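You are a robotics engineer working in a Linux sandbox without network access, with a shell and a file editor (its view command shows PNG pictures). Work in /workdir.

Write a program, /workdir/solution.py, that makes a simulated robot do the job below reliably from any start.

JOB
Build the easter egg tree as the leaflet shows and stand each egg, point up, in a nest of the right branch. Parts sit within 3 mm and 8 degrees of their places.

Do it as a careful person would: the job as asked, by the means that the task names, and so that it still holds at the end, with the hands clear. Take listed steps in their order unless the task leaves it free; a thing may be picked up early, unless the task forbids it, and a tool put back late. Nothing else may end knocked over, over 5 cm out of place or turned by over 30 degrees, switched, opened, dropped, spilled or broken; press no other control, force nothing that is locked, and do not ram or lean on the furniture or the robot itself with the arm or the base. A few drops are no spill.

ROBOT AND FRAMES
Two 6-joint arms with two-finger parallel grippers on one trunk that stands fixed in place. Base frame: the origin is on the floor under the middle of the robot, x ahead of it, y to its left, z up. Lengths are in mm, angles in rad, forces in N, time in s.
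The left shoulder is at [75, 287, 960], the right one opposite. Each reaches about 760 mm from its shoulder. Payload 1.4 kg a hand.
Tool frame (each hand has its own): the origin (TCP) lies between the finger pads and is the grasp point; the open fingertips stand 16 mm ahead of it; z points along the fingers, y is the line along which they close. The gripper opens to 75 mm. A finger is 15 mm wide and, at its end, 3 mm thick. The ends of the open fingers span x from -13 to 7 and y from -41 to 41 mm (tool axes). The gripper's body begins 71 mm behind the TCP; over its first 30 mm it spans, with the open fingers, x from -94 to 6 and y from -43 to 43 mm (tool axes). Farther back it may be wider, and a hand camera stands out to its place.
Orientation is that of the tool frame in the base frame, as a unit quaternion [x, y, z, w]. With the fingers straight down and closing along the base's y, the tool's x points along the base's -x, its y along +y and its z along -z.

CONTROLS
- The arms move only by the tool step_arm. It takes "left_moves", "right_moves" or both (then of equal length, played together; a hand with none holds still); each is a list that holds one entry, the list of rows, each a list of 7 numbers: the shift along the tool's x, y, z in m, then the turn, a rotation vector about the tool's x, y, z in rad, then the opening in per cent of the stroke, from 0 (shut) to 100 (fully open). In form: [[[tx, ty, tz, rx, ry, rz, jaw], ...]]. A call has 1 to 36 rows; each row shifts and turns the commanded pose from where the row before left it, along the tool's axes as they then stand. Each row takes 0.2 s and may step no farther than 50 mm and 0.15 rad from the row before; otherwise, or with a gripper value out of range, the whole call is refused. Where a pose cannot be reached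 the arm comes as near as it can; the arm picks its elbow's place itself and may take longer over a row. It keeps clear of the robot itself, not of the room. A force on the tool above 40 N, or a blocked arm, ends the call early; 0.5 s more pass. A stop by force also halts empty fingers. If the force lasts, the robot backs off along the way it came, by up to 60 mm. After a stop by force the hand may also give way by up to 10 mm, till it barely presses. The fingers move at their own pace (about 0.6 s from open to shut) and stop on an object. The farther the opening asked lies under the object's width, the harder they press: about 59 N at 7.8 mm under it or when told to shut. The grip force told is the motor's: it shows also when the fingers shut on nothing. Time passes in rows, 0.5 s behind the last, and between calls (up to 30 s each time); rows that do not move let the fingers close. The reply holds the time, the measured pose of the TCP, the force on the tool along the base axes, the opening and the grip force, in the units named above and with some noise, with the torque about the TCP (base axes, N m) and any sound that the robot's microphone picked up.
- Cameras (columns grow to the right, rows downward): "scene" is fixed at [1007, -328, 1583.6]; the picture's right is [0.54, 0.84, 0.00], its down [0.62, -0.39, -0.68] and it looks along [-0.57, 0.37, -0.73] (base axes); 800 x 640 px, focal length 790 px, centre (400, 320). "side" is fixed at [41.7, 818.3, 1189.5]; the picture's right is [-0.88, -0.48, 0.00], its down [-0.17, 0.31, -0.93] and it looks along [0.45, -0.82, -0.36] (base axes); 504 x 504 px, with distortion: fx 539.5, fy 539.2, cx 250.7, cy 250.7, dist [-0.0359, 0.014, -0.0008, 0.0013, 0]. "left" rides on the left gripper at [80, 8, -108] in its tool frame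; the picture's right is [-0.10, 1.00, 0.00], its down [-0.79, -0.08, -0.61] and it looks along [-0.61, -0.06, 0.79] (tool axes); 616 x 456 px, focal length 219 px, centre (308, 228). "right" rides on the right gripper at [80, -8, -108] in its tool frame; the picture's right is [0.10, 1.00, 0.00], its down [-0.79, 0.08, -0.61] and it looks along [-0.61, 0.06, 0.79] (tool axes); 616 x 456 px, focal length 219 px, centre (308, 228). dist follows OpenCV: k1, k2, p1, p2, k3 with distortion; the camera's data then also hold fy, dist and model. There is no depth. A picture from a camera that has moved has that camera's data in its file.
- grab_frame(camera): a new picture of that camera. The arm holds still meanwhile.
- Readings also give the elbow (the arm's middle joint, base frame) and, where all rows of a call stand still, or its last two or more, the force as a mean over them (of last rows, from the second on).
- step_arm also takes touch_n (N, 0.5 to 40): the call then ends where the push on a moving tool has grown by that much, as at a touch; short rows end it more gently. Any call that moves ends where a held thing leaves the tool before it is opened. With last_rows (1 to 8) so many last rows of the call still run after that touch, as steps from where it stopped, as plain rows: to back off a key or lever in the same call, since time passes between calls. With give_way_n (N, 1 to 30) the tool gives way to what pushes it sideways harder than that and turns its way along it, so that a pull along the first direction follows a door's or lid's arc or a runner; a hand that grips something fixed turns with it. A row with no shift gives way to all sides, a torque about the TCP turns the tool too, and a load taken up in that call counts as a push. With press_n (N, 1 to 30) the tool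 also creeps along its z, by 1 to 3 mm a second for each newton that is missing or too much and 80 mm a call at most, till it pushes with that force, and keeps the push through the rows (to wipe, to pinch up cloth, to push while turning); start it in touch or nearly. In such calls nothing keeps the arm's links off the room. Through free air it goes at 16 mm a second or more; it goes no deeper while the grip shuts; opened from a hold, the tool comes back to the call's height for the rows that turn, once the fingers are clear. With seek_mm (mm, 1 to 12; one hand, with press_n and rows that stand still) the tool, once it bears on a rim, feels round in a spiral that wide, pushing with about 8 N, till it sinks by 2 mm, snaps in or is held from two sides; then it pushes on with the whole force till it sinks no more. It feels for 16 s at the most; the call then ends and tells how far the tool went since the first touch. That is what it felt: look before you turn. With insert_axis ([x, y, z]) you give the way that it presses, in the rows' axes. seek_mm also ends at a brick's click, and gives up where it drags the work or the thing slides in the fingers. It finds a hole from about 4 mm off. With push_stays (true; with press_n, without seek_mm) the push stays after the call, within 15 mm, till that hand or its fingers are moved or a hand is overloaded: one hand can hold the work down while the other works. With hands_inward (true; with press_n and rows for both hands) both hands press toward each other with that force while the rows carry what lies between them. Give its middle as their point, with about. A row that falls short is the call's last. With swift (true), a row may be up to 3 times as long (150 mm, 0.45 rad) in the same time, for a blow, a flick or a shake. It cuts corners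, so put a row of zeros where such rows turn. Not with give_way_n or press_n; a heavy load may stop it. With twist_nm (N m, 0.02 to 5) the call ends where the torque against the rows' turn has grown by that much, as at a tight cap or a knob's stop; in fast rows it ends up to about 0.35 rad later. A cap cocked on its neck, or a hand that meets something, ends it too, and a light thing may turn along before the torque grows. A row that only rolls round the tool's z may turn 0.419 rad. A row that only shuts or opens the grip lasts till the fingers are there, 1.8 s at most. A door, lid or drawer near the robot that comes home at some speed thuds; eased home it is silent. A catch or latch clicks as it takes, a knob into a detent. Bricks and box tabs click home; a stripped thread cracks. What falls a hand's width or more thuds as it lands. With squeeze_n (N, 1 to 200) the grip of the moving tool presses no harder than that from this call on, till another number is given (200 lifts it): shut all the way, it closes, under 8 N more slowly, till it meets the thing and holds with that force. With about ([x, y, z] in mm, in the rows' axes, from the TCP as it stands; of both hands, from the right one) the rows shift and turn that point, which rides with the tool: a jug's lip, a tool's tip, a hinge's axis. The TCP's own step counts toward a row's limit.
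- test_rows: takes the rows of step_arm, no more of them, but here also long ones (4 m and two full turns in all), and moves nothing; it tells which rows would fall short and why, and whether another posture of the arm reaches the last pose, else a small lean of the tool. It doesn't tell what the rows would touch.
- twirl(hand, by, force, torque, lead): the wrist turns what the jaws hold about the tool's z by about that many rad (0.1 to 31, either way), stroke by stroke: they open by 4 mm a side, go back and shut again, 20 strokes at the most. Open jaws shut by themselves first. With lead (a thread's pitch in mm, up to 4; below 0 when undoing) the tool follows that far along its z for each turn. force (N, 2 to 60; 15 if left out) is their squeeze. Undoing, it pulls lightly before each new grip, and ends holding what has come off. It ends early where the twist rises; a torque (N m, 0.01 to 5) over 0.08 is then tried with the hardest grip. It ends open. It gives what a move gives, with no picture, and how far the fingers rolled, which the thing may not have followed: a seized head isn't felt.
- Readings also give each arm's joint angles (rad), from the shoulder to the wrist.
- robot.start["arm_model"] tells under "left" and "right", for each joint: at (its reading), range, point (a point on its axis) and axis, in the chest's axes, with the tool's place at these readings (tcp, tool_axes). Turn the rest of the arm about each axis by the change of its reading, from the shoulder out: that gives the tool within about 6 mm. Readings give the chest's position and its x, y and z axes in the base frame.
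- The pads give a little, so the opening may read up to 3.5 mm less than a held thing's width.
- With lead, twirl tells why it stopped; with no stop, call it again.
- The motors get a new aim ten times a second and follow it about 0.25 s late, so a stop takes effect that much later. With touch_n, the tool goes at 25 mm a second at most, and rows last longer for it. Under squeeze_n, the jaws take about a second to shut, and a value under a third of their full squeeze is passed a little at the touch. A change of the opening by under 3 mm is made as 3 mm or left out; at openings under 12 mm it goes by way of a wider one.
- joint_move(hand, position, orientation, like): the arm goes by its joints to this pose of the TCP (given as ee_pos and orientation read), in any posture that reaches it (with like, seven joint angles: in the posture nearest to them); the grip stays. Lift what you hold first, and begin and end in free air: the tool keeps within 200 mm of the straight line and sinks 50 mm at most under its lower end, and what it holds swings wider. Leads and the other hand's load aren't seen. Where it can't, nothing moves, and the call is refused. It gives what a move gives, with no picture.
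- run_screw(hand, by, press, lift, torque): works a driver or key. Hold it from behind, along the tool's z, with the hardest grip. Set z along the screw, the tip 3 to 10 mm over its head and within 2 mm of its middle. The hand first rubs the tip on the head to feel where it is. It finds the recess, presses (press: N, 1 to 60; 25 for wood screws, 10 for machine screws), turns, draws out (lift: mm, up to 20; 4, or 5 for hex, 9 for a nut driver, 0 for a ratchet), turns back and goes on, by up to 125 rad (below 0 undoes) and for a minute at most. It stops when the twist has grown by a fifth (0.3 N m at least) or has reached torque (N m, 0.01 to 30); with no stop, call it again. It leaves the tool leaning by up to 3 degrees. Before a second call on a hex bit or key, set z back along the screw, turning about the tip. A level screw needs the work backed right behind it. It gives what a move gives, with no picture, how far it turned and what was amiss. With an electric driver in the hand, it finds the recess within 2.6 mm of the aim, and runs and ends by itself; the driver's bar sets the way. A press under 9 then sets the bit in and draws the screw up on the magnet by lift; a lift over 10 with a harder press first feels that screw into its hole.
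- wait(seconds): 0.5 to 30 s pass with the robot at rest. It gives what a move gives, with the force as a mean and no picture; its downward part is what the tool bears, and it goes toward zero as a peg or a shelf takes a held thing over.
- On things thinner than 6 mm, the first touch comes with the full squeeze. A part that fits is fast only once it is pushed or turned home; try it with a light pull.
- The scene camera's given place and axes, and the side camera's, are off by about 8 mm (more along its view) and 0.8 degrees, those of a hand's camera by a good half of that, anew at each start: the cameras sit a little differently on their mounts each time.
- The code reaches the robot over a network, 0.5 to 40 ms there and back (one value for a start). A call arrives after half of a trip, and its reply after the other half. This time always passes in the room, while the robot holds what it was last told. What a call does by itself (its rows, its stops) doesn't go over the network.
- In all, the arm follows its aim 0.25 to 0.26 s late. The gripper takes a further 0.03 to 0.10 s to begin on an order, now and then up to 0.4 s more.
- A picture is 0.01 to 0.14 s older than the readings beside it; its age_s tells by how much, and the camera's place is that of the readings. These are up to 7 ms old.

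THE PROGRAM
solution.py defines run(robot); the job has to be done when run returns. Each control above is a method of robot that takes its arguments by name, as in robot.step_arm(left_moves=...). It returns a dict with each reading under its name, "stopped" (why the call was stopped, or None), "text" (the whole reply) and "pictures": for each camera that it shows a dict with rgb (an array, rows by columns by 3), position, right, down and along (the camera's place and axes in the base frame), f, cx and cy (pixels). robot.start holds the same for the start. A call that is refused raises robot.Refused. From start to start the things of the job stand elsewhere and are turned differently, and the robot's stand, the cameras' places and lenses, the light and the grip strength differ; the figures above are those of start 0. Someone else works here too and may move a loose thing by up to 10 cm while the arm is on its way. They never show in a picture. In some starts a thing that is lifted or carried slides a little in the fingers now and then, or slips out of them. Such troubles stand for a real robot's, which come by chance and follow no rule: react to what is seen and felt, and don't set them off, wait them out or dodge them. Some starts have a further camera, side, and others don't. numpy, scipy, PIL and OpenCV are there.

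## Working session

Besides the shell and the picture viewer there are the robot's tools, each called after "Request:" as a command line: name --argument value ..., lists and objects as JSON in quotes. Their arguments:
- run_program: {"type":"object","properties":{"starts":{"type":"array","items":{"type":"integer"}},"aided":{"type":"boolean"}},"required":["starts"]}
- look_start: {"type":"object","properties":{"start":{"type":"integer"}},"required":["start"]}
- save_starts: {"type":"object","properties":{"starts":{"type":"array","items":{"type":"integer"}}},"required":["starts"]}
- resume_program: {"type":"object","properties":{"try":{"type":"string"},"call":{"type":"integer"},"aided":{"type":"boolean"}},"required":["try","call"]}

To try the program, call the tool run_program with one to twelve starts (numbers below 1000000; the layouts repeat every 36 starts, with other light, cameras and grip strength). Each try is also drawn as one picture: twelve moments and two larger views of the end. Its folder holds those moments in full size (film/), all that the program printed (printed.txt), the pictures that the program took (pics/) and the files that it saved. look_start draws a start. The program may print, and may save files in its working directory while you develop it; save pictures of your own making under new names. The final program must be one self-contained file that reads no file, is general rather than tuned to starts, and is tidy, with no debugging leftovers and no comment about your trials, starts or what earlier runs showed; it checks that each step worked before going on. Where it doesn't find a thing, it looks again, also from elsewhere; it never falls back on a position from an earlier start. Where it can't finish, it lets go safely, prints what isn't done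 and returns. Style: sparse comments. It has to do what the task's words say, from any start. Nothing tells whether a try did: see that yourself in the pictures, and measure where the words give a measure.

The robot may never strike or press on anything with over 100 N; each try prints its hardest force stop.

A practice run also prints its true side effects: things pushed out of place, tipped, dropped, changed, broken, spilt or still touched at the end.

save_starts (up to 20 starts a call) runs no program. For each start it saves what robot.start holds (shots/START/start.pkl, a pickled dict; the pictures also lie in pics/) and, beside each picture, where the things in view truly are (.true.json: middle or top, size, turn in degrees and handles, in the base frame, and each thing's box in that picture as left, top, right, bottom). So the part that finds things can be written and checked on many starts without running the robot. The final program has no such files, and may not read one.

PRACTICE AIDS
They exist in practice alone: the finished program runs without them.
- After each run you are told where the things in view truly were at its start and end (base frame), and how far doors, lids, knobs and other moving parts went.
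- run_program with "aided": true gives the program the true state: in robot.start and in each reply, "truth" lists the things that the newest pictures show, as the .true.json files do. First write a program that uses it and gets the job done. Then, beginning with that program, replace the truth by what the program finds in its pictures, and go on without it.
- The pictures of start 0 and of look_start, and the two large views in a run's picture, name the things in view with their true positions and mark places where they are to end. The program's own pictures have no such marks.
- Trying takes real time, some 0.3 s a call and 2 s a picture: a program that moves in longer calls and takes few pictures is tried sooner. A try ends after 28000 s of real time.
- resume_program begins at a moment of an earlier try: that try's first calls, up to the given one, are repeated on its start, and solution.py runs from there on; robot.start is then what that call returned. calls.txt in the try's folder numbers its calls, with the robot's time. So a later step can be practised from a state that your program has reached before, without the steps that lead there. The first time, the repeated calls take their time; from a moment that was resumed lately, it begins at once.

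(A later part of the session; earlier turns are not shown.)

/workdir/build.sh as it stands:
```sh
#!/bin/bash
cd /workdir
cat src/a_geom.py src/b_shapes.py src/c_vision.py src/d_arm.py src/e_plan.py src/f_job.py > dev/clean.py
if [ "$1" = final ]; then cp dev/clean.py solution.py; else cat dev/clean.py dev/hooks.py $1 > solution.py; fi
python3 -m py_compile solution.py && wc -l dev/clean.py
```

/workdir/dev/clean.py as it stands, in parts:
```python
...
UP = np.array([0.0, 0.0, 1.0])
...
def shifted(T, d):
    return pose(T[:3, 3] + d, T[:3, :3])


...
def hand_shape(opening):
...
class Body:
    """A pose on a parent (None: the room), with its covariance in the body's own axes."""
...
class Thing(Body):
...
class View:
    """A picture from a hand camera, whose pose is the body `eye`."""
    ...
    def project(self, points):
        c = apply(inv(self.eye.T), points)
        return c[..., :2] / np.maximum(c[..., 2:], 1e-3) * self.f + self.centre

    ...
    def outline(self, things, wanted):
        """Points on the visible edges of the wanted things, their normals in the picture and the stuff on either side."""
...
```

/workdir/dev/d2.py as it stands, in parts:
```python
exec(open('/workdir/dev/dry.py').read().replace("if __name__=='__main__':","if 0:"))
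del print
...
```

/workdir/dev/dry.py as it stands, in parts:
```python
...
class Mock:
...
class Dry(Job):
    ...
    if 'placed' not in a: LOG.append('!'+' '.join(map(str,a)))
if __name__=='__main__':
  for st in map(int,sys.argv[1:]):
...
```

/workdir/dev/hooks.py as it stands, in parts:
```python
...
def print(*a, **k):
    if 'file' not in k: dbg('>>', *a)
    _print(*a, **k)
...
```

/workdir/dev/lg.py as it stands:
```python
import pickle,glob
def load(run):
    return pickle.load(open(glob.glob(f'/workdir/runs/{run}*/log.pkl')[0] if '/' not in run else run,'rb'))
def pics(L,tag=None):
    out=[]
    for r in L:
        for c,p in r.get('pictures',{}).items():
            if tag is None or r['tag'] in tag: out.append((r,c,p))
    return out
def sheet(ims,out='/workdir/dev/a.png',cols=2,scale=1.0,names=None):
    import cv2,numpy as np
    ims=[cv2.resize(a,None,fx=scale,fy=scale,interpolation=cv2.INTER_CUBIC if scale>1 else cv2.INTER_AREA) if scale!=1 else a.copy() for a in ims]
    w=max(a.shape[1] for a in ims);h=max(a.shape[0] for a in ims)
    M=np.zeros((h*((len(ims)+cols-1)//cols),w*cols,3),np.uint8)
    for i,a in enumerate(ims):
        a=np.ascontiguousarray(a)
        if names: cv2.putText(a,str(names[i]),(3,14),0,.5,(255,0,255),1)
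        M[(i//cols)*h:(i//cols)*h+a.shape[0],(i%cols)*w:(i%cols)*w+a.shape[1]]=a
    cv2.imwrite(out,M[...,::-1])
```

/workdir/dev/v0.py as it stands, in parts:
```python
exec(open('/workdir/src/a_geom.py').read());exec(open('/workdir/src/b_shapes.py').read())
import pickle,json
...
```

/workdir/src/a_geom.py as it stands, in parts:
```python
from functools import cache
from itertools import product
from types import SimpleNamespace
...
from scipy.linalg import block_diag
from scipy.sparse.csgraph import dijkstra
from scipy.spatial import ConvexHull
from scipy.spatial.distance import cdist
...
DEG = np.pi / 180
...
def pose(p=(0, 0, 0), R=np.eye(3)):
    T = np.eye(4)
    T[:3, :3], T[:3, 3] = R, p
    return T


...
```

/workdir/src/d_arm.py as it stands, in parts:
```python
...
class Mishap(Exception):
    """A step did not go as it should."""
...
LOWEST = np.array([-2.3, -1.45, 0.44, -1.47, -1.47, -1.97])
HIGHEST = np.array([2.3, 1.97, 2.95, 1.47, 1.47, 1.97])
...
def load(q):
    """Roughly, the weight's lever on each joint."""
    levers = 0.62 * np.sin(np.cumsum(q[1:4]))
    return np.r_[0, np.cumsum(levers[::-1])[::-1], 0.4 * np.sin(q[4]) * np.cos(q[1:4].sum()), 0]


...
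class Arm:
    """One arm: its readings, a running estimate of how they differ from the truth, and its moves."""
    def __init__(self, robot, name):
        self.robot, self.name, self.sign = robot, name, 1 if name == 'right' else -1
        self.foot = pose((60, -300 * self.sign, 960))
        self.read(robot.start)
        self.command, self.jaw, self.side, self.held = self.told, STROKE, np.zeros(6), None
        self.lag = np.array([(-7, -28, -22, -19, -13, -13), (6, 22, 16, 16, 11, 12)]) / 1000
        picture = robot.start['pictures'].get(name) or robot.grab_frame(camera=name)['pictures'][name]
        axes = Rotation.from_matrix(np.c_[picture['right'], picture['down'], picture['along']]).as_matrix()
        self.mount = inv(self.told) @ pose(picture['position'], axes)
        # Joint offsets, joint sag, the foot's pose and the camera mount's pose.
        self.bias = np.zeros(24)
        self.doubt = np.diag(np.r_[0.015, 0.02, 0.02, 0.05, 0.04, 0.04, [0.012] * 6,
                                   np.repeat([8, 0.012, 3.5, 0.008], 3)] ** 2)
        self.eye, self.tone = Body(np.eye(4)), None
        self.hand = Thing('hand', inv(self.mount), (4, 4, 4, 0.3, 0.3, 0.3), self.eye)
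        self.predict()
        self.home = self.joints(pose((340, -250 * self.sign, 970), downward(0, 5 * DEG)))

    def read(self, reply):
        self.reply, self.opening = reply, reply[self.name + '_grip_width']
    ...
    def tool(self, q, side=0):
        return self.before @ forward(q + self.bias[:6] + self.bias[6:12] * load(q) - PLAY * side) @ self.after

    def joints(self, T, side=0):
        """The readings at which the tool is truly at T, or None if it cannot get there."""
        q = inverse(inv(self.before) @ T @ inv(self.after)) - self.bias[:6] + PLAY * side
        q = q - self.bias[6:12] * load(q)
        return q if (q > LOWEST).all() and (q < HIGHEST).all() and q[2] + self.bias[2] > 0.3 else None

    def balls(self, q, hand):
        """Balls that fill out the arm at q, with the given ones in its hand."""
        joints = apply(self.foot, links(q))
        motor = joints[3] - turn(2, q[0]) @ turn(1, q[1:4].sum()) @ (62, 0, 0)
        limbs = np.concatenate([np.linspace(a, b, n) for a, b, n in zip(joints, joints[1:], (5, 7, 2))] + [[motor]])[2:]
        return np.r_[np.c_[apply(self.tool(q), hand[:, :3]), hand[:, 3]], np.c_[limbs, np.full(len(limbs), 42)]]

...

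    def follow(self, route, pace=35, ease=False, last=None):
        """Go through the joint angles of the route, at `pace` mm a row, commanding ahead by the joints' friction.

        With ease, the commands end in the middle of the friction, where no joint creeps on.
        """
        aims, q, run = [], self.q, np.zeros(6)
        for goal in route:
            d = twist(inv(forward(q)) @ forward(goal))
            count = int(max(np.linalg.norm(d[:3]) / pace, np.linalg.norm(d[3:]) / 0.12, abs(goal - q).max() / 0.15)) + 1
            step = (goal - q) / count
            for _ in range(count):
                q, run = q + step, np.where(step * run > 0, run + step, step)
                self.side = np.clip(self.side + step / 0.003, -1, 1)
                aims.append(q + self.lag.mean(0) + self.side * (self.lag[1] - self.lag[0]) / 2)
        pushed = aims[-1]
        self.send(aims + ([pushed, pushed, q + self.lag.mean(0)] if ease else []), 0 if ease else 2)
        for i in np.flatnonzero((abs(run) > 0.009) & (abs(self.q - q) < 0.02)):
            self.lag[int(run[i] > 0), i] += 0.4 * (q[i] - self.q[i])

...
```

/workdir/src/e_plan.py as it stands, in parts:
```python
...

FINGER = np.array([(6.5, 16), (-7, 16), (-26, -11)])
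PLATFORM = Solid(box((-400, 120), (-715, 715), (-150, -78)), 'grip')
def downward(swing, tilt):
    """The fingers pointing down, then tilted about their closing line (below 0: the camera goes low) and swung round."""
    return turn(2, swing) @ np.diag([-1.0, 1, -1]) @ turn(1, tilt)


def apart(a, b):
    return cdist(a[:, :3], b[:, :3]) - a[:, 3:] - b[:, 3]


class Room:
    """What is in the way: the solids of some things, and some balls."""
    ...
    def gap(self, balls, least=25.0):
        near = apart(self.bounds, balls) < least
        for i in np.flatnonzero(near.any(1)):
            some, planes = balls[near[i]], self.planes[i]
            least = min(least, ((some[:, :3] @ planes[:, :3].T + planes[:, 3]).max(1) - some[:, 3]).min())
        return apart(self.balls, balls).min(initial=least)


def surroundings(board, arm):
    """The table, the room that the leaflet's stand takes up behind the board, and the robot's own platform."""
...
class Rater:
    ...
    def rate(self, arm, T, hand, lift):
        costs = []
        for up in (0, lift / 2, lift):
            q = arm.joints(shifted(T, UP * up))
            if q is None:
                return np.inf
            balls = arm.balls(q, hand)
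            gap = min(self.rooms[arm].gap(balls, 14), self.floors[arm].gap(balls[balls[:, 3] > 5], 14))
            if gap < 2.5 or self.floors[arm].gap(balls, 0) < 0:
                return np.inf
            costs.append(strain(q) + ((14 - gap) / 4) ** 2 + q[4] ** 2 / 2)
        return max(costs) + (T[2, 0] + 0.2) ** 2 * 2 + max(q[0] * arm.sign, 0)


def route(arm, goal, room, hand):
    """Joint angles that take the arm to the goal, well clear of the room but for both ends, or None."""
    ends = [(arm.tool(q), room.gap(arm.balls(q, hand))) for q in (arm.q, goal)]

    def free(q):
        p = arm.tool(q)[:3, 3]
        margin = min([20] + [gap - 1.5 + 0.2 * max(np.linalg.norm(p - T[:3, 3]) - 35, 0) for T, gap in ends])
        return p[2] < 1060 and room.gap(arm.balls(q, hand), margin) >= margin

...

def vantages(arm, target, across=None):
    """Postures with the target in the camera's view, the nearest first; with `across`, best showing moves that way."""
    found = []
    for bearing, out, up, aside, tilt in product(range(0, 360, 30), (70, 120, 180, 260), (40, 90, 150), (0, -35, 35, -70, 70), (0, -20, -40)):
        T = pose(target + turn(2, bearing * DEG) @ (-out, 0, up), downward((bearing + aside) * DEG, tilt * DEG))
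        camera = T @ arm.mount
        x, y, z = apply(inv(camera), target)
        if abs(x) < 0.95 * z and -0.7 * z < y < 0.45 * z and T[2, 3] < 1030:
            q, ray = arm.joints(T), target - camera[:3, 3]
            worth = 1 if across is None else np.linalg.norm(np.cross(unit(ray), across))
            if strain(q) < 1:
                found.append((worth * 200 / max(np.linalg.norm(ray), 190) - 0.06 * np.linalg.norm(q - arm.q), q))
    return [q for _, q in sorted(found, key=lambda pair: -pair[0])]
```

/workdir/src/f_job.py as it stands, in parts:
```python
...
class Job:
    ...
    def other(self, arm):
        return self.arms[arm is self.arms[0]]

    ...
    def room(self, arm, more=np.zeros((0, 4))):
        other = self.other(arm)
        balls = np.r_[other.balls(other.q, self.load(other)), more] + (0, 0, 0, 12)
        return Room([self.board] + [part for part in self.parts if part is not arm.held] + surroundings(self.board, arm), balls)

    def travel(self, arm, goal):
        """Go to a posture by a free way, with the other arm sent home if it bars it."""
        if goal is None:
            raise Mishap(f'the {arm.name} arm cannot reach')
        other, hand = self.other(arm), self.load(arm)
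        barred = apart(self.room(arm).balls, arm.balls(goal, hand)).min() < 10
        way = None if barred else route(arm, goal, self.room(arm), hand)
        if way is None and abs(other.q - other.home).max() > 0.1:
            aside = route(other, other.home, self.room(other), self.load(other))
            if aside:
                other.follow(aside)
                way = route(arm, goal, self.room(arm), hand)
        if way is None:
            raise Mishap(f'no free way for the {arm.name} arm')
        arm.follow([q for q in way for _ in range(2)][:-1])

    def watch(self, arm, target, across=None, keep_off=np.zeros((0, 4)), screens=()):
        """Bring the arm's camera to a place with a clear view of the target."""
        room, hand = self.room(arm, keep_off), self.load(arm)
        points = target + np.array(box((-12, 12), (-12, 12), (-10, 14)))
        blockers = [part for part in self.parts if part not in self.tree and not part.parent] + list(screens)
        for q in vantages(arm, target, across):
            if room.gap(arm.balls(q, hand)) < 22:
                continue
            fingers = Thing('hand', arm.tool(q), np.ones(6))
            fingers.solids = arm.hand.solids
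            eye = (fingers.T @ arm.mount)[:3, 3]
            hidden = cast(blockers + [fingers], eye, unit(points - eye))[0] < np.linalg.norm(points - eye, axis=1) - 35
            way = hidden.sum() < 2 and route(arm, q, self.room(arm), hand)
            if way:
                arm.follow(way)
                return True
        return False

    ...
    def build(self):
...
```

```bash
cd /workdir && cat > dev/d1.py <<'EOF'
exec(open('/workdir/dev/dry.py').read().replace("if __name__=='__main__':","if 0:"))
LOG=[];rb=Mock(int(sys.argv[1]));j=Dry(rb)
_t=Job.travel;n=[0]
def travel(s,arm,goal):
    try: _t(s,arm,goal)
    except Mishap:
        o=s.other(arm);hand=s.load(arm)
        names=[(t.kind,Room([t])) for t in [s.board]+[p for p in s.parts if p is not arm.held]+surroundings(s.board,arm)]
        sys.stdout.write(f'{LOG[-1:]} other at home {abs(o.q-o.home).max():.2f}\n')
        for q in (arm.q,goal):
            B=arm.balls(q,hand);L=sorted((round(float(r.gap(B)),1),k) for k,r in names)[:3]
            sys.stdout.write(f'  {arm.name} {q} {arm.tool(q)[:3,3]} {L} arms {apart(s.room(arm).balls,B).min():.0f}\n')
        n[0]+=1
        if n[0]>=int(sys.argv[2]): raise SystemExit
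        raise
Job.travel=travel
j.build()
EOF
python3 dev/d1.py 0 2 & python3 dev/d1.py 4 1; wait
```

```text
[] other at home 0.00
  left [-0.1  0.3  1.5  1.4  0.  -0.1] [340.1 250.4 970. ] [(25.0, 'bird'), (25.0, 'blue egg'), (25.0, 'blue egg')] arms 357
  left [-0.8  1.   1.   0.6  0.1  0.2] [ 439.2 -125.7  805.6] [(21.8, 'trunk piece'), (25.0, 'bird'), (25.0, 'blue egg')] arms 9
['watch True 334'] other at home 0.00
  left [-0.   0.6  1.8  0.8 -0.2 -1.6] [440.3 282.8 801.9] [(12.5, 'long branch'), (25.0, 'bird'), (25.0, 'blue egg')] arms 370
  left [-0.5  0.7  1.   1.2 -0.1 -0.5] [434.4  61.7 927.9] [(21.0, 'trunk piece'), (25.0, 'bird'), (25.0, 'blue egg')] arms 179
['watch True 361'] other at home 0.00
  left [-0.2  0.7  0.8  1.3  0.2  0.7] [528.6 218.6 972. ] [(25.0, 'bird'), (25.0, 'blue egg'), (25.0, 'blue egg')] arms 329
  left [-0.8  1.1  0.9  0.5 -0.3 -0.4] [ 514.8 -113.6  812.9] [(13.3, 'red egg'), (21.4, 'long branch'), (25.0, 'bird')] arms 30
```

```bash
cd /workdir && python3 - <<'EOF'
s=open('/workdir/dev/d1.py').read()
s=s.replace("        n[0]+=1\n","""        room=s.room(arm)
        for q in (arm.q,goal):
            T=arm.tool(q);sys.stdout.write(str([(u,(lambda q:None if q is None else round(room.gap(arm.balls(q,hand))))(arm.joints(shifted(T,UP*u)))) for u in (0,10,20,30,50,70,130,200)])+'\\n')
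        n[0]+=1\n""")
open('/workdir/dev/d1.py','w').write(s)
EOF
python3 dev/d1.py 0 2
```

```text
['watch True 334'] other at home 0.00
  left [-0.   0.6  1.8  0.8 -0.2 -1.6] [440.3 282.8 801.9] [(12.5, 'long branch'), (25.0, 'bird'), (25.0, 'blue egg')] arms 370
  left [-0.5  0.7  1.   1.2 -0.1 -0.5] [434.4  61.7 927.9] [(21.0, 'trunk piece'), (25.0, 'bird'), (25.0, 'blue egg')] arms 179
[(0, 12), (10, 3), (20, -7), (30, -7), (50, 2), (70, 22), (130, 25), (200, None)]
[(0, 21), (10, 25), (20, 25), (30, 25), (50, None), (70, None), (130, None), (200, None)]
['watch True 361'] other at home 0.00
  left [-0.2  0.7  0.8  1.3  0.2  0.7] [528.6 218.6 972. ] [(25.0, 'bird'), (25.0, 'blue egg'), (25.0, 'blue egg')] arms 329
  left [-0.8  1.1  0.9  0.5 -0.3 -0.4] [ 514.8 -113.6  812.9] [(13.3, 'red egg'), (21.4, 'long branch'), (25.0, 'bird')] arms 30
[(0, 25), (10, 25), (20, 25), (30, None), (50, None), (70, None), (130, None), (200, None)]
[(0, 13), (10, 18), (20, 24), (30, 25), (50, 25), (70, 25), (130, None), (200, None)]
```

```bash
cd /workdir && python3 - <<'EOF'
p='/workdir/src/e_plan.py';s=open(p).read()
a=s.index("def route(");b=s.index("def vantages(")
s=s[:a]+'''def route(arm, goal, room, hand, effort=500):
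    """Joint angles, one a row, that take the arm to the goal well clear of the room but for both ends; or None."""
    rng, ends = np.random.default_rng(0), [(arm.tool(q)[:3, 3], room.gap(arm.balls(q, hand))) for q in (arm.q, goal)]

    def free(q):
        balls = arm.balls(q, hand)
        margin = min([20] + [gap - 1 + 0.15 * max(np.linalg.norm(arm.tool(q)[:3, 3] - p) - 35, 0) for p, gap in ends])
        return balls[0, 2] < CEILING and room.gap(balls, margin) >= margin

    def between(a, b, step):
        return np.linspace(a, b, int(np.linalg.norm(arm.balls(a, hand) - arm.balls(b, hand), axis=1).max() / step) + 2)[1:]

    def grow(tree, aim):
        """Lengthen the tree's nearest path toward the aim as far as it is free."""
        path = min(tree, key=lambda path: np.linalg.norm((path[-1] - aim) * LEVERS))
        way = list(takewhile(free, between(path[-1], aim, 8)))
        if way:
            tree.append(path + way[-1:])
        return way and way[-1]

    trees, aim = ([[arm.q]], [[goal]]), goal
    for turn_no in range(effort):
        near, far = trees[turn_no % 2], trees[1 - turn_no % 2]
        reached = [] if aim is None else grow(near, aim)
        if len(reached) and np.array_equal(grow(far, reached), reached):
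            break
        if rng.random() < 0.6:
            step = rng.normal(size=3) * rng.choice([10, 40]) + UP * rng.choice([20, 70])
            aim = arm.joints(shifted(arm.tool(far[rng.integers(len(far))][-1]), step))
        else:
            aim = np.clip(rng.dirichlet([1, 1, 1]) @ [arm.q, goal, arm.home] + rng.normal(size=6) * 0.3, LOWEST, HIGHEST)
    else:
        return None
    corners = trees[0][-1] + trees[1][-1][::-1]
    marks, q, rows = [q for a, b in zip(corners, corners[1:]) for q in between(a, b, 30)], arm.q, []
    while marks:
        k = next((k for k in range(len(marks) - 1, 0, -1) if all(map(free, between(q, marks[k], 8)[::-1]))), 0)
        spent = 0
        for q in between(q, marks[k], 4):
            spent += 4 / np.clip(1.6 * room.gap(arm.balls(q, hand)), 8, 40)
            if spent >= 0.9:
                rows, spent = rows + [q], 0
        marks, rows = marks[k + 1:], rows + [q]
    return rows


'''+s[b:]
s=s.replace("FINGER = ","CEILING, LEVERS = 1040, np.array([450, 450, 330, 220, 160, 90])\nFINGER = ")
s=s.replace('''        return max(costs) +''','''        q_over = arm.joints(shifted(T, UP * (lift + 40)))
        if q_over is not None and self.rooms[arm].gap(arm.balls(q_over, hand), 8) < 8:
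            costs.append(max(costs) + 5)
        return max(costs) +''')
open(p,'w').write(s)
p='/workdir/src/a_geom.py';s=open(p).read()
s=s.replace("import product","import product, takewhile").replace("from scipy.sparse.csgraph import dijkstra\n","")
open(p,'w').write(s)
p='/workdir/src/d_arm.py';s=open(p).read()
s=s.replace("""downward(0, 5 * DEG)))
""","""downward(0, 5 * DEG)))
        self.park = self.joints(pose((280, -460 * self.sign, 970), downward(-0.5 * self.sign, 0)))
""").replace("def follow(self, route, pace=35, ease=False, last=None):","def follow(self, route, pace=42, ease=False):")
open(p,'w').write(s)
p='/workdir/src/f_job.py';s=open(p).read()
a=s.index("        barred = apart(");b=s.index("    def watch(")
s=s[:a]+'''        barred = apart(self.room(arm).balls, arm.balls(goal, hand)).min() < 15
        way = None if barred else route(arm, goal, self.room(arm), hand)
        if way is None and abs(other.q - other.park).max() > 0.1:
            aside = route(other, other.park, self.room(other), self.load(other))
            if aside:
                other.follow(aside)
                way = route(arm, goal, self.room(arm), hand, 1500)
        if way is None:
            raise Mishap(f'no free way for the {arm.name} arm')
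        arm.follow(way)

'''+s[b:]
s=s.replace("with the other arm sent home if","with the other arm parked if").replace("route(arm, q, self.room(arm), hand)\n            if way:","route(arm, q, self.room(arm), hand, 100)\n            if way:")
open(p,'w').write(s)
EOF
./build.sh; export OMP_NUM_THREADS=1; (V=1 timeout 550 python3 dev/dry.py 0 > /tmp/a 2>&1) & V=1 timeout 550 python3 dev/dry.py 4; wait; cat /tmp/a
```

```text
1327 dev/clean.py
4: picks 2 sim 40s pics 12 cpu 14s | trunk l c2 t-30 r0 | watch False 656 | long l c7* t0 r11 | !the long branch is held awkwardly | !the long branch is held awkwardly | !the long branch is held awkwardly | FAIL the left arm cannot reach
0: picks 14 sim 393s pics 160 cpu 48s | trunk r c1 t-20 r0 | watch True 334 | long l c1 t-10 r0 | trunk r c1 t-20 r0 | middle l c1 t-10 r0 | trunk l c1 t-10 r0 | watch True 308 | short l c1 t-20 r0 | bird r c6* t-20 r0 | bird r c2 t-30 r0 | red l c4 t-40 r0 | watch False 687 | red r c1 t0 r0 | watch True 324 | blue l c6 t-55 r0 | watch True 350 | blue r c1 t-20 r0 | yellow l c3 t-50 r0 | watch False 615 | yellow r c1 t-25 r0
```

Request:
run_program --starts '[0]'

```text
start 0: the program ran to its end; ended at 184 s after 142 calls; force stops 0; side effects: tree trunk3 is still touched; picture: runs/006_start0/film.png
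truly, at the start (base frame, mm): trunk piece middle [317.0, -25.0, 783.0], turned 142.0 degrees; long branch middle [520.0, 285.0, 760.0], turned -90.0 degrees; red easter egg middle [520.0, -115.0, 779.0], turned -90.0 degrees; red easter egg middle [440.0, -115.0, 779.0], turned -90.0 degrees; trunk piece middle [340.0, -127.0, 783.0], turned -90.0 degrees; middle branch middle [440.0, 285.0, 760.0], turned -90.0 degrees; blue easter egg middle [520.0, -190.0, 779.0], turned -90.0 degrees; blue easter egg middle [440.0, -190.0, 779.0], turned -90.0 degrees; trunk piece middle [340.0, -189.0, 783.0], turned -90.0 degrees; short branch middle [360.0, 285.0, 760.0], turned -90.0 degrees; yellow easter egg middle [520.0, -265.0, 779.0], turned -90.0 degrees; yellow easter egg middle [440.0, -265.0, 779.0], turned -90.0 degrees; wooden bird middle [340.0, -260.0, 782.0], turned -90.0 degrees; egg tree foot middle [440.0, 60.0, 773.0], turned -90.0 degrees; pale work board middle [420.0, 60.0, 750.0], turned -90.0 degrees
truly, at the end (base frame, mm): trunk piece middle [317.0, -25.0, 783.0], turned 142.0 degrees; long branch middle [520.0, 285.0, 760.0], turned -90.0 degrees; red easter egg middle [520.0, -115.0, 779.0], turned -90.0 degrees; red easter egg middle [440.0, -115.0, 779.0], turned -90.0 degrees; trunk piece middle [340.0, -127.0, 783.0], turned -90.0 degrees; middle branch middle [440.0, 285.0, 760.0], turned -90.0 degrees; blue easter egg middle [520.0, -190.0, 779.0], turned -90.0 degrees; blue easter egg middle [440.0, -190.0, 779.0], turned -90.0 degrees; trunk piece middle [439.0, 58.0, 844.0], turned -90.0 degrees; short branch middle [360.0, 285.0, 760.0], turned -90.0 degrees; yellow easter egg middle [520.0, -265.0, 779.0], turned -90.0 degrees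; yellow easter egg middle [440.0, -265.0, 779.0], turned -90.0 degrees; wooden bird middle [283.0, -344.0, 752.0], turned -77.0 degrees; egg tree foot middle [440.0, 60.0, 773.0], turned -90.0 degrees; pale work board middle [420.0, 60.0, 750.0], turned -90.0 degrees; egg tree leaflet middle [774.0, 13.0, 873.0], turned -86.0 degrees
the trunk piece does not go on to the peg
the trunk piece does not go on to the peg
the trunk piece does not go on to the peg
the trunk piece does not go on to the peg
the trunk piece does not go on to the peg
the trunk piece does not go on to the peg
Not done: the trunk piece is not in its place
```

```bash
cd /workdir/runs/006_start0 && ls; head -c 9000 log.txt
```

```text
calls.txt
film
film.png
log.txt
pics
printed.txt
snaps.pkl
solution.py
[4 4s] search 7.9s missing ['bird'] fo [19.6 -0.8 -0.3] lean 1.3 hd -2.9 q1.29; lb [100.3 225.4  -0. ] lean 0.4 hd 90.1 q1.44; mb [ 20.  224.8   0.5] lean 1.3 hd 90.0 q1.53; sb [-60.2 224.9   0.4] lean 0.7 hd 90.0 q1.64; re [  98.5 -174.6   -0.4] lean 0.2 hd -0.5 q1.59; be [  19.2 -249.9    0. ] lean 0.6 hd -9.5 q1.76; ye [  19.6 -324.8   -0.2] lean 1.0 hd -1.4 q1.84; re [  18.6 -175.     0.1] lean 0.3 hd -6.4 q1.27; be [  98.5 -249.7   -0.1] lean 0.6 hd -4.6 q1.77; ye [  99.2 -324.5    1. ] lean 0.5 hd -0.3 q1.72; tp [ -80.4 -186.8    0.9] lean 0.6 hd -0.2 q1.43; tp [-103.3  -85.4    0.2] lean 0.1 hd -32.8 q1.20; tp [ -80.2 -248.7    0.6] lean 0.3 hd -0.1 q1.42
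[4 4s] board [430.8  58.9 752. ] lean 0.0 hd -0.9 hands [array([-5.5, -1.3,  3. ]), array([-3.4,  0.3,  1.5])]
[5 16s] watch 0.3s right True eye-target [-107.  -114.9  114.8]
[6 16s] look#1 r 5.1mm 0.7deg  0.2s
[6 16s] search 0.3s missing [] bi [ 186.5 -125.3  -12.3] lean 0.1 hd 56.9 q0.60
[6 16s] plan 0.6s trunk piece [ 347.7 -126.7  753. ] lean 0.7 hd -1.9 cost 1.4 right to foot [450.4  57.8 777.6] tilt -20 roll 0
[6 16s] plan 0.6s trunk piece [326.2 -24.9 752.1] lean 0.2 hd -34.4 cost 1.4 left to foot [450.4  57.8 777.6] tilt -10 roll 0
[6 16s] plan 0.5s trunk piece [ 347.  -188.4  751.8] lean 0.3 hd -2.7 cost 1.2 right to foot [450.4  57.8 777.6] tilt -20 roll 0
[7 23s] travel 0.2s right err [ 2.6  0.3 -0.5]
[8 23s] look#2 r 4.0mm 0.5deg lb:67/48 tp:34/59 bi:58/47 0.2s
[9 25s]   line r err [-0.3 -3.2 -0.3] F [ 1.7 -1.2  1.6]
[10 25s] look#3 r 0.6mm 0.1deg fo:67/58 mb:32/59 bi:39/36 0.2s
[11 27s]   hit r err [ 1.2 -0.9 -0.1]
[12 27s] look#4 r 0.4mm 0.1deg fo:70/59 mb:46/46 tp:63/48 bi:36/39 0.3s
[13 29s]   hit r err [ 0.3 -1.3  0.1]
[14 29s] look#5 r 0.1mm 0.0deg fo:67/58 lb:18/33 mb:38/39 tp:66/45 bi:37/35 0.2s
[15 32s]   grip r (0,) 27.0 17.0
[16 32s] look#6 r 0.2mm 0.1deg fo:48/54 mb:37/46 tp:19/53 bi:36/36 0.2s
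[17 34s]   line r err [-0.1 -0.8 -0.2] F [-1.1  0.2 -3. ]
[18 38s] watch 0.7s left True eye-target [-216.6  135.4  123.1]
[19 44s] travel 0.4s right err [-6.2  0.4 -1.7]
[21 44s] look#7 r 3.5mm 0.9deg l 6.4mm 0.9deg held [-0.2 -0.5  0.7] [ 0.5  0.1 -1. ] tp:166/86 bi:26/38 0.5s
[22 46s]   line r err [-0.4 -0.3  1.5] F [0.1 0.  2. ]
[24 46s] look#8 r 0.8mm 0.1deg l 0.1mm 0.0deg held [-0.  -0.2  0.2] [ 0.1 -0.  -0. ] tp:163/85 bi:18/28 0.4s
[25 48s]   hit r err [2.1 1.1 6.2]
[25 48s]   miss [0.95, 0.09] h 9.8
[26 50s]   hit r err [1.8 0.4 3.3]
[26 50s]   miss [1.29, -0.13] h 6.8
[27 52s]   hit r err [2.5 0.6 3.9]
[27 52s]   miss [1.9, -0.05] h 7.4
[28 54s]   hit r err [ 0.5 -0.2  1.1]
[28 54s]   miss [0.33, -0.4] h 4.6
[30 54s] look#9 r 0.3mm 0.1deg l 0.3mm 0.0deg held [-0.  -0.1  0. ] [ 0. -0.  0.] tp:167/84 0.4s
[30 54s]   miss [0.13, -0.31] h 4.5
[31 56s]   dip r moved [-0.8 -1.  -4.3] F [-3.2 -2.   2.7]
[31 56s]   miss [0.12, -0.5] h 0.2
[32 58s]   dip r moved [ 0.3 -0.2 -0.2] F [-5.1 -4.4  2. ]
[32 58s]   miss [0.43, -0.67] h -0.0
[32 58s] >> the trunk piece does not go on to the peg
[33 59s]   line r err [-0.7 -0.6 -5.9] F [ 1.3  1.8 -3.1]
[34 62s] watch 0.4s left True eye-target [-219.1  133.4   68.6]
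[35 63s] travel 0.0s right err [-1.1 -1.3 -4.8]
[37 63s] look#10 r 0.4mm 0.1deg l 3.9mm 0.3deg held [ 0.1  0.5 -0.3] [ 0.2 -0.1 -0.1] tp:169/75 bi:32/28 0.4s
[38 65s]   line r err [0.3 1.3 3.2] F [0.  1.1 2.5]
[40 65s] look#11 r 0.6mm 0.1deg l 0.1mm 0.0deg held [ 0. -0.  0.] [-0.  -0.   0.1] tp:171/75 bi:33/33 0.4s
[41 67s]   hit r err [-0.1 -1.  -0.1]
[41 67s]   miss [-0.18, -1.07] h 3.4
[42 69s]   hit r err [-0.2 -0.1  0.4]
[42 69s]   miss [-0.22, -0.13] h 3.9
[44 69s] look#12 r 0.8mm 0.1deg l 0.2mm 0.0deg held [ 0. -0.  0.] [ 0. -0.  0.] tp:166/80 bi:26/35 0.4s
[44 69s]   miss [0.28, -0.7] h 3.1
[45 71s]   hit r err [0.9 0.4 0.9]
[45 71s]   miss [0.88, 0.32] h 4.4
[46 73s]   hit r err [ 0.4  0.1 -0.1]
[46 73s]   miss [0.48, 0.16] h 3.4
[47 75s]   hit r err [ 0.9  0.3 -0.2]
[47 75s]   miss [1.07, 0.51] h 3.3
[48 77s]   hit r err [-0.1 -0.7  1.5]
[48 77s]   miss [-0.34, -0.97] h 5.0
[49 79s]   hit r err [-0.1 -0.7 -0. ]
[49 79s]   miss [-0.04, -0.62] h 3.5
[50 81s]   hit r err [-0.2 -1.  -1.3]
[50 81s]   miss [0.05, -0.73] h 2.2
[52 81s] look#13 r 0.7mm 0.1deg l 0.2mm 0.0deg held [-0.  0.  0.] [ 0. -0. -0.] tp:165/76 bi:26/27 0.4s
[52 81s]   miss [-0.23, -0.11] h 2.4
[53 83s]   dip r moved [-0.5 -0.1 -2.4] F [-2.5 -1.7  1.9]
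[53 83s]   miss [-0.25, 0.28] h 0.0
[54 85s]   dip r moved [ 0.1 -0.  -0.1] F [-2.7 -1.9  3.3]
[54 85s]   miss [-0.15, 0.29] h -0.1
[54 85s] >> the trunk piece does not go on to the peg
[55 86s]   line r err [-1.1 -0.9 -4.7] F [-1.2 -0.4 -2.8]
[56 88s] watch 0.4s left True eye-target [-217.1  130.7   71.2]
[57 89s] travel 0.0s right err [ 0.5 -0.2 -1.9]
[59 89s] look#14 r 0.3mm 0.1deg l 0.5mm 0.2deg held [ 0.   0.1 -0.1] [-0.1 -0.   0.2] tp:170/78 bi:40/35 0.4s
[60 91s]   line r err [0.3 0.7 1. ] F [7.7 7.5 0.3]
[62 91s] look#15 r 0.2mm 0.1deg l 0.1mm 0.0deg held [-0.   0.  -0.2] [-0.2  0.   0.1] tp:174/76 bi:31/48 0.4s
[63 93s]   hit r err [0.6 0.6 1.9]
[63 93s]   miss [0.25, 0.31] h 5.4
[65 93s] look#16 r 0.4mm 0.1deg l 0.1mm 0.0deg held [0. 0. 0.] [ 0. -0. -0.] tp:170/73 bi:30/37 0.4s
[65 93s]   miss [0.52, -0.11] h 5.4
[66 95s]   dip r moved [-1.  -0.9 -5.7] F [-0.1 -0.6  2. ]
[66 95s]   miss [0.58, 0.1] h -0.3
[67 97s]   dip r moved [-0.2  0.4 -0.2] F [-1.5 -0.7  2.8]
[67 97s]   miss [0.4, 0.53] h -0.5
[67 97s] >> the trunk piece does not go on to the peg
[68 98s]   line r err [ 0.2 -0.8  0.2] F [-1.7 -0.6 -3.6]
[69 100s] watch 0.3s left True eye-target [-218.5  131.8   68.9]
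[70 101s] travel 0.0s right err [-0.6 -0.1 -0.3]
[72 101s] look#17 r 0.3mm 0.1deg l 0.1mm 0.0deg held [ 0.2  0.9 -0.5] [ 2.  -0.4 -0.5] tp:179/75 bi:42/26 0.4s
[73 102s]   line r err [-0.6  1.  -2.5] F [-6.4 -5.9 -0.6]
[75 102s] look#18 r 0.7mm 0.1deg l 0.1mm 0.0deg held [ 0.1 -0.  -0.1] [ 0.2 -0.1 -0. ] tp:172/76 bi:33/39 0.5s
[76 105s]   hit r err [0.  0.6 1.4]
[76 105s]   miss [-0.12, 0.28] h 4.9
[78 105s] look#19 r 0.6mm 0.1deg l 0.2mm 0.0deg held [-0.  0. -0.] [ 0.1 -0.   0.1] tp:175/79 bi:32/41 0.4s
[78 105s]   miss [-0.51, 0.8] h 4.4
[79 107s]   hit r err [ 1.  -0.8  1.3]
[79 107s]   miss [0.78, -0.96] h 4.8
[80 109s]   hit r err [-0.6  0.8  1. ]
[80 109s]   miss [-0.75, 0.62] h 4.5
[81 111s]   hit r err [0.3 1.  1.7]
[81 111s]   miss [0.12, 0.82] h 5.2
[82 113s]   hit r err [-1.2 -0.2 -1.5]
[82 113s]   miss [-0.9, 0.14] h 2.0
[83 115s]   hit r err [-0.3 -0.6 -0.1]
[83 115s]   miss [-0.16, -0.56] h 3.4
[84 117s]   hit r err [ 0.8 -0.2  0.5]
[84 117s]   miss [0.8, -0.25] h 4.0
[86 117s] look#20 r 0.2mm 0.1deg l 0.1mm 0.0deg held [-0.  0. -0.] [-0.  0.  0.] re:20/50 tp:176/80 bi:30/30 0.5s
[86 117s]   miss [1.04, -0.47] h 4.0
[87 120s]   hit r err [ 0.9  0.5 -0.8]
[87 120s]   miss [1.09, 0.71] h 2.7
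[88 122s]   hit r err [ 0.6 -0.6  0.6]
[88 122s]   miss [0.55, -0.61] h 4.1
[89 124s]   hit r err [-0.2 -1.  -1.3]
[89 124s]   miss [0.07, -0.72] h 2.2
[90 125s]   hit r err [-1.  -0.3 -1.4]
[90 125s]   miss [-0.7, 0.03] h 2.1
[91 127s]   hit r err [ 0.   0.3 -0.7]
[91 127s]   miss [0.28, 0.51] h 2.8
[92 129s]   hit r err [ 0.1 -0.1 -0.3]
[92 129s]   miss [0.2, -0.03] h 3.2
[94 129s] look#21 r 0.4mm 0.1deg l 0.1mm 0.0deg held [ 0.   0.1 -0. ] [-0.  -0.   0.1] re:20/50 tp:175/75 bi:31/29 0.4s
[94 129s]   miss [0.0, 0.53] h 3.1
[95 131s]   dip r moved [-0.8 -0.1 -4.1] F [-6.2 -5.4  1.5]
[95 131s]   miss [-0.01, 1.32] h -1.0
[96 133s]   dip r moved [ 0.3  0.6 -0.5] F [-6.6 -5.4  1.8]
[96 133s]   miss [0.38, 2.09] h -1.5
[96 133s] >> the trunk piece does not go on to the peg
[97 134s]   line r err [-1.  -0.4 -3.4] F [-2.1 -0.4 -4.1]
[98 136s] watch 0.3s left True eye-target [-215.4  127.6   72.8]
[99 137s] travel 0.0s right err [ 0.4  0.  -0.3]
[101 137s] look#22 r 0.6mm 0.2deg l 0.2mm 0.1deg held [0.  0.3 0.1] [ 1.8 -0.4 -0.5] tp:188/79 bi:42/29 0.4s
[102 139s]   line r err [-1.1 -0.8 -2.6] F [-8.4 -8.3 -0.1]
[104 139s] look#23 r 0.4mm 0.1deg l 0.1mm 0.0deg held [ 0.  0. -0.] [ 0.1 -0.1 -0. ] tp:186/81 bi:34/26 0.4s
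[105 141s]   hit r err [-0.1  0.3  2.6]
[105 141s]   miss [-0.56, -0.08] h 6.1
[106 143s]   hit r err [-0.5 -0.2 -0.1]
[106 143s]   miss [-0.35, -0.11] h 3.4
[108 143s] look#24 r 0.6mm 0.2deg l 0.2mm 0.0deg held [ 0.  0. -0.] [-0.1  0.   0. ] tp:188/80 bi:30/33 0.4s
[108 143s]   miss [-0.8, 0.19] h 2.8
[109 145s]   hit r err [0.7 2.5 2.4]
[109 145s]   miss [0.43, 2.2] h 5.9
[110 147s]   hit r err [-0.7  1.2 -0.5]
[110 147s]   miss [-0.62, 1.27] h 3.0
[111 149s]   hit r err [-0.2  0.5 -0.2]
[111 149s]   miss [-0.11, 0.55] h 3.3
[112 151s]   hit r err [-0.2 -0.5 -0.4]
[112 151s]   miss [-0.07, -0.34] h 3.1
[114 151s] look#25 r 0.2mm 0.0deg l 0.1mm 0.0deg held [-0.  0. -0.] [-0.1  0.   0.1] tp:187/78 bi:30/40 0.4s
[114 151s]   miss [0.22, -0.61] h 3.0
[115 154s]   hit r err [0.2 0.7 1.8]
[115 154s]   miss [0.02, 0.49] h 5.3
[116 156s]   hit r err [-0.6  0.1 -0.2]
[116 156s]   miss [-0.45, 0.18] h 3.3
[117 158s]   hit r err [ 0.3 -0.6 -0.3]
[117 158s] 
```

View /workdir/runs/006_start0/film.png

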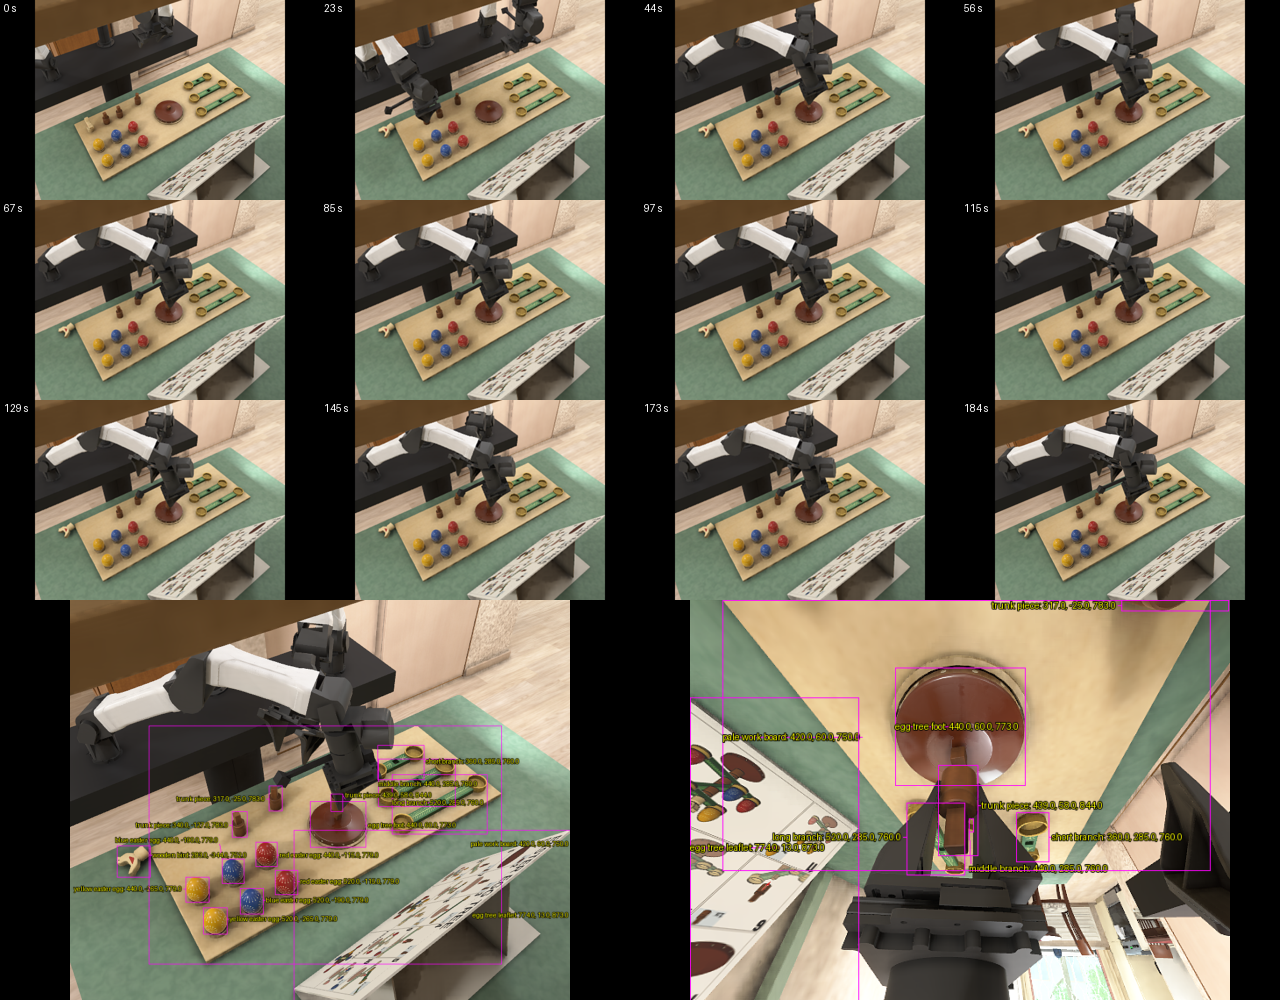

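```bash
cd /workdir && cat > dev/v2.py <<'EOF'
import pickle,json,sys,time,glob,os
for _f in ('a_geom','b_shapes','c_vision','d_arm','e_plan','f_job'): exec(compile(open(f'/workdir/src/{_f}.py').read(),_f,'exec'))
sys.path.insert(0,'/workdir/dev')
from lg import sheet
np.set_printoptions(precision=2,suppress=True,linewidth=200)
def rundir(r): return glob.glob(f'/workdir/runs/{r}')[0]
def picture(run,call,cam):
    f=f'{rundir(run)}/pics/{call:03d}_{cam}';p=json.load(open(f+'.json'));p['rgb']=cv2.imread(f+'.png')[...,::-1].copy();return p
class Replay:
    class Refused(Exception): pass
    def __init__(s,run,call): s.run,s.call=run,call
    def grab_frame(s,camera):
        s.call+=1;return {'pictures':{camera:picture(s.run,s.call,camera)}}
_snaps={}
def snaps(run):
    if run not in _snaps: _snaps[run]=pickle.load(open(rundir(run)+'/snaps.pkl','rb'))
    return _snaps[run]
def restore(run,k,which='after'):
    sn=snaps(run)[k];st=sn[which];job=Job.__new__(Job);B=[]
    for kind,local,cov,par in st['bodies']:
        b=Body(local) if kind=='eye' else Thing(kind,local,np.ones(6));b.local,b.cov=local.copy(),cov.copy();B.append(b)
    for b,x in zip(B,st['bodies']): b.parent=B[x[3]] if x[3] is not None else None
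    job.board,job.parts,job.tree,job.rings=B[0],B[1:-4],[B[i] for i in st['tree']],list(st['rings']);job.arms=[];job.axes=job.board.T
    for k_,v in st.get('job',{}).items(): setattr(job,k_,v)
    job.robot=Replay(run,sn['before']['call'] if 'before' in sn else st['call']-2)
    for i,d in enumerate(st['arms']):
        a=Arm.__new__(Arm);vars(a).update({k:(v.copy() if hasattr(v,'copy') else v) for k,v in d.items()});a.hand,a.eye=B[-4+i],B[-2+i];a.held=B[d['held']] if d['held'] is not None else None;a.hand.solids=hand_shape(a.opening);a.robot=job.robot;job.arms.append(a)
    return job,[a for n in sn['arms'] for a in job.arms if a.name==n]
def overlay(view,things,centre=None,half=60,size=500,draw=True,gamma=1):
    H,W=view.raw.shape[:2]
    if centre is None: s=size/W*1.0;o=np.zeros(2);wh=(size,int(H*s))
    else: s=size/2/half;o=view.project(np.array(centre,float))-half;wh=(size,size)
    a=cv2.warpAffine(view.raw,np.array([[s,0,-o[0]*s],[0,s,-o[1]*s]]),wh,flags=cv2.INTER_CUBIC if s>1 else cv2.INTER_AREA)
    if gamma!=1: a=np.uint8(255*(a/255.)**gamma)
    if draw:
        m=view.outline(things,things)
        for p in (m.u-o)*s: cv2.circle(a,tuple(map(int,np.round(p*8))),10 if s>2 else 5,(255,0,255) if s<=2 else (0,255,255),-1,cv2.LINE_AA,3)
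    return a
def views_of(job,arms):
    out=[]
    for a in arms:
        p=job.robot.grab_frame(a.name)['pictures'][a.name];v=View(p,a.eye);v.raw=p['rgb'];out.append(v)
    return out
EOF
cat > dev/t18.py <<'EOF'
exec(open('/workdir/dev/v2.py').read())
R='006_start0';ims=[]
job,arms=restore(R,13);vs=views_of(job,arms);c=arms[0].held.T[:3,3]
for v in vs: ims+=[overlay(v,job.things,c+UP*3,42,400,False,.6),overlay(v,job.things,c+UP*3,42,400,True,.6)]
for k in (0,1):
    job,arms=restore(R,k);v=views_of(job,arms)[-1];ims.append(overlay(v,job.things,None,size=540)[:400,70:470])
sheet([ims[i] for i in (0,1,4,2,3,5)],cols=3)
EOF
python3 dev/t18.py
```

```text
Traceback (most recent call last):
  File "/workdir/dev/t18.py", line 3, in <module>
    job,arms=restore(R,13);vs=views_of(job,arms);c=arms[0].held.T[:3,3]
                              ~~~~~~~~^^^^^^^^^^
  File "<string>", line 42, in views_of
  File "<string>", line 13, in grab_frame
  File "<string>", line 8, in picture
FileNotFoundError: [Errno 2] No such file or directory: '/workdir/runs/006_start0/pics/051_right.json'
```

```bash
cd /workdir && ls runs/006_start0/pics | tr '\n' ' '; sed -n 1,12p runs/006_start0/calls.txt
```

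```text
000_left.json 000_left.png 000_right.json 000_right.png 000_scene.json 000_scene.png 000_side.json 000_side.png 003_left.json 003_left.png 004_right.json 004_right.png 007_right.json 007_right.png 010_right.json 010_right.png 012_right.json 012_right.png 014_right.json 014_right.png 017_right.json 017_right.png 019_right.json 019_right.png 025_right.json 025_right.png 026_left.json 026_left.png 028_right.json 028_right.png 029_left.json 029_left.png 035_right.json 035_right.png 036_left.json 036_left.png 044_right.json 044_right.png 045_left.json 045_left.png 047_right.json 047_right.png 048_left.json 048_left.png 052_right.json 052_right.png 053_left.json 053_left.png 062_right.json 062_right.png 063_left.json 063_left.png 070_right.json 070_right.png 071_left.json 071_left.png 074_right.json 074_right.png 075_left.json 075_left.png 077_right.json 077_right.png 078_left.json 078_left.png 085_right.json 085_right.png 086_left.json 086_left.png 089_right.json 089_right.png 090_left.json 090_left.png 092_right.json 092_right.png 093_left.json 093_left.png 102_right.json 102_right.png 103_left.json 103_left.png 112_right.json 112_right.png 113_left.json 113_left.png 120_right.json 120_right.png 121_left.json 121_left.png 123_right.json 123_right.png 124_left.json 124_left.png 127_right.json 127_right.png 128_left.json 128_left.png 134_right.json 134_right.png 135_left.json 135_left.png 144_right.json 144_right.png 145_left.json 145_left.png 151_right.json 151_right.png 152_left.json 152_left.png 155_right.json 155_right.png 156_left.json 156_left.png 159_right.json 159_right.png 160_left.json 160_left.png 162_right.json 162_right.png 163_left.json 163_left.png 1 2.0 s step_arm
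2 4.2 s step_arm
3 4.2 s grab_frame
4 4.2 s grab_frame
5 16.5 s step_arm
6 16.6 s grab_frame
7 22.6 s step_arm
8 22.6 s grab_frame
9 24.7 s step_arm
10 24.7 s grab_frame
11 26.9 s step_arm
12 26.9 s grab_frame
```

```bash
cd /workdir && python3 - <<'EOF'
s=open('/workdir/dev/v2.py').read()
s=s.replace("""f=f'{rundir(run)}/pics/{call:03d}_{cam}';p=""","""f=sorted((x for x in glob.glob(f'{rundir(run)}/pics/*.png') if '/000_' not in x),key=lambda x:int(os.path.basename(x).split('_')[0]))[call-1][:-4];assert cam in f[-6:],f;p=""")
s=s.replace("sn['before']['call'] if 'before' in sn else st['call']-2","sn['before']['pic'] if 'before' in sn else st['pic']-2")
open('/workdir/dev/v2.py','w').write(s)
EOF
python3 dev/t18.py
```

```text
(no output)
```

View /workdir/dev/a.png

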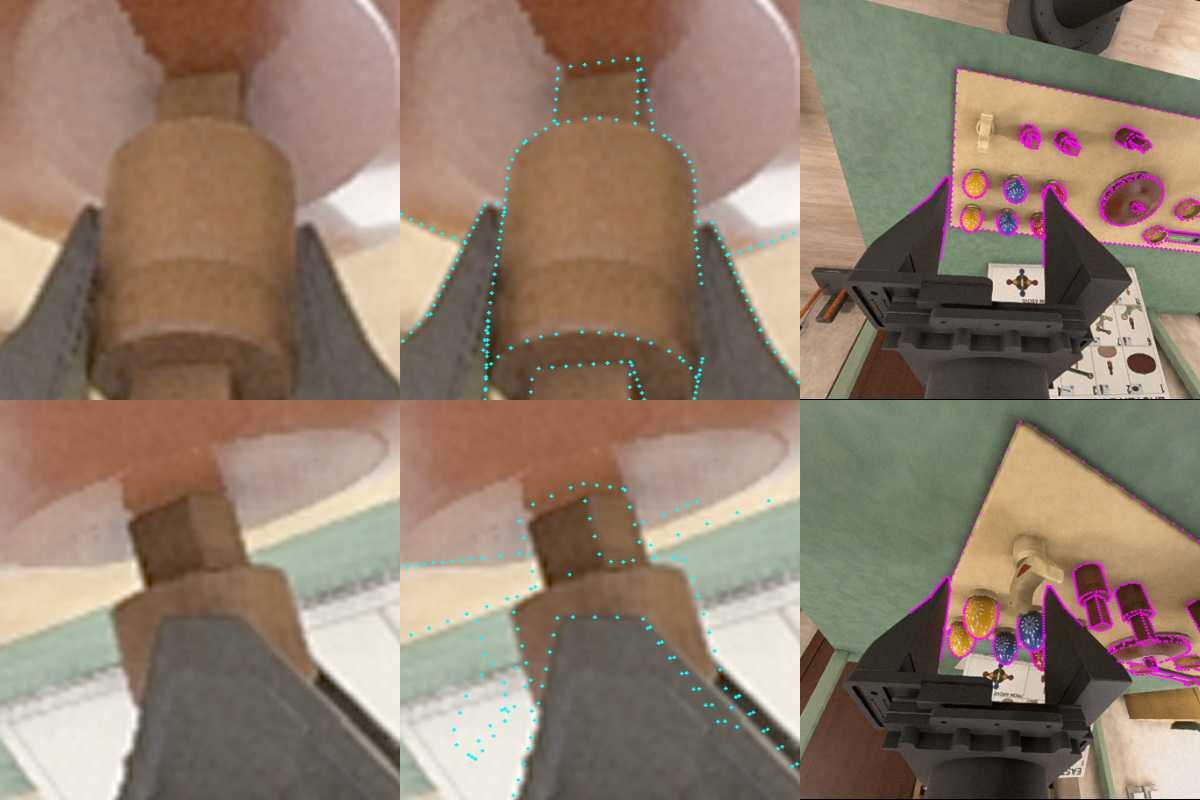

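```bash
cd /workdir && cat > solution.py <<'EOF'
import numpy as np
from scipy.spatial.transform import Rotation
def run(robot):
    r=robot.start;h='right'
    p0=np.array(r[h+'_ee_pos'])
    def show(t,r): print(t,np.round(np.array(r[h+'_ee_pos'])-p0,1),r[h+'_contact_force'],r['stopped'],r['time'],[k for k in r if len(k)>30], r['text'][-200:] if t=='seek' else '')
    R=Rotation.from_quat(r[h+'_orientation']).as_matrix();d=R.T@[0,0,-1]
    for k in range(4):
        r=robot.step_arm(right_moves=[[[*(d*.004),0,0,0,0]]*2+[[0]*7]*2]);show('down8',r)
        if r[h+'_ee_pos'][2]-p0[2]<-8: break
    robot.grab_frame(camera='right');robot.grab_frame(camera='left')
    if r[h+'_ee_pos'][2]-p0[2]>-8:
        r=robot.step_arm(right_moves=[[[0]*7]*5],press_n=10,seek_mm=3,insert_axis=list(map(float,d)));show('seek',r)
        robot.grab_frame(camera='right');robot.grab_frame(camera='left')
EOF
```

```text
(no output)
```

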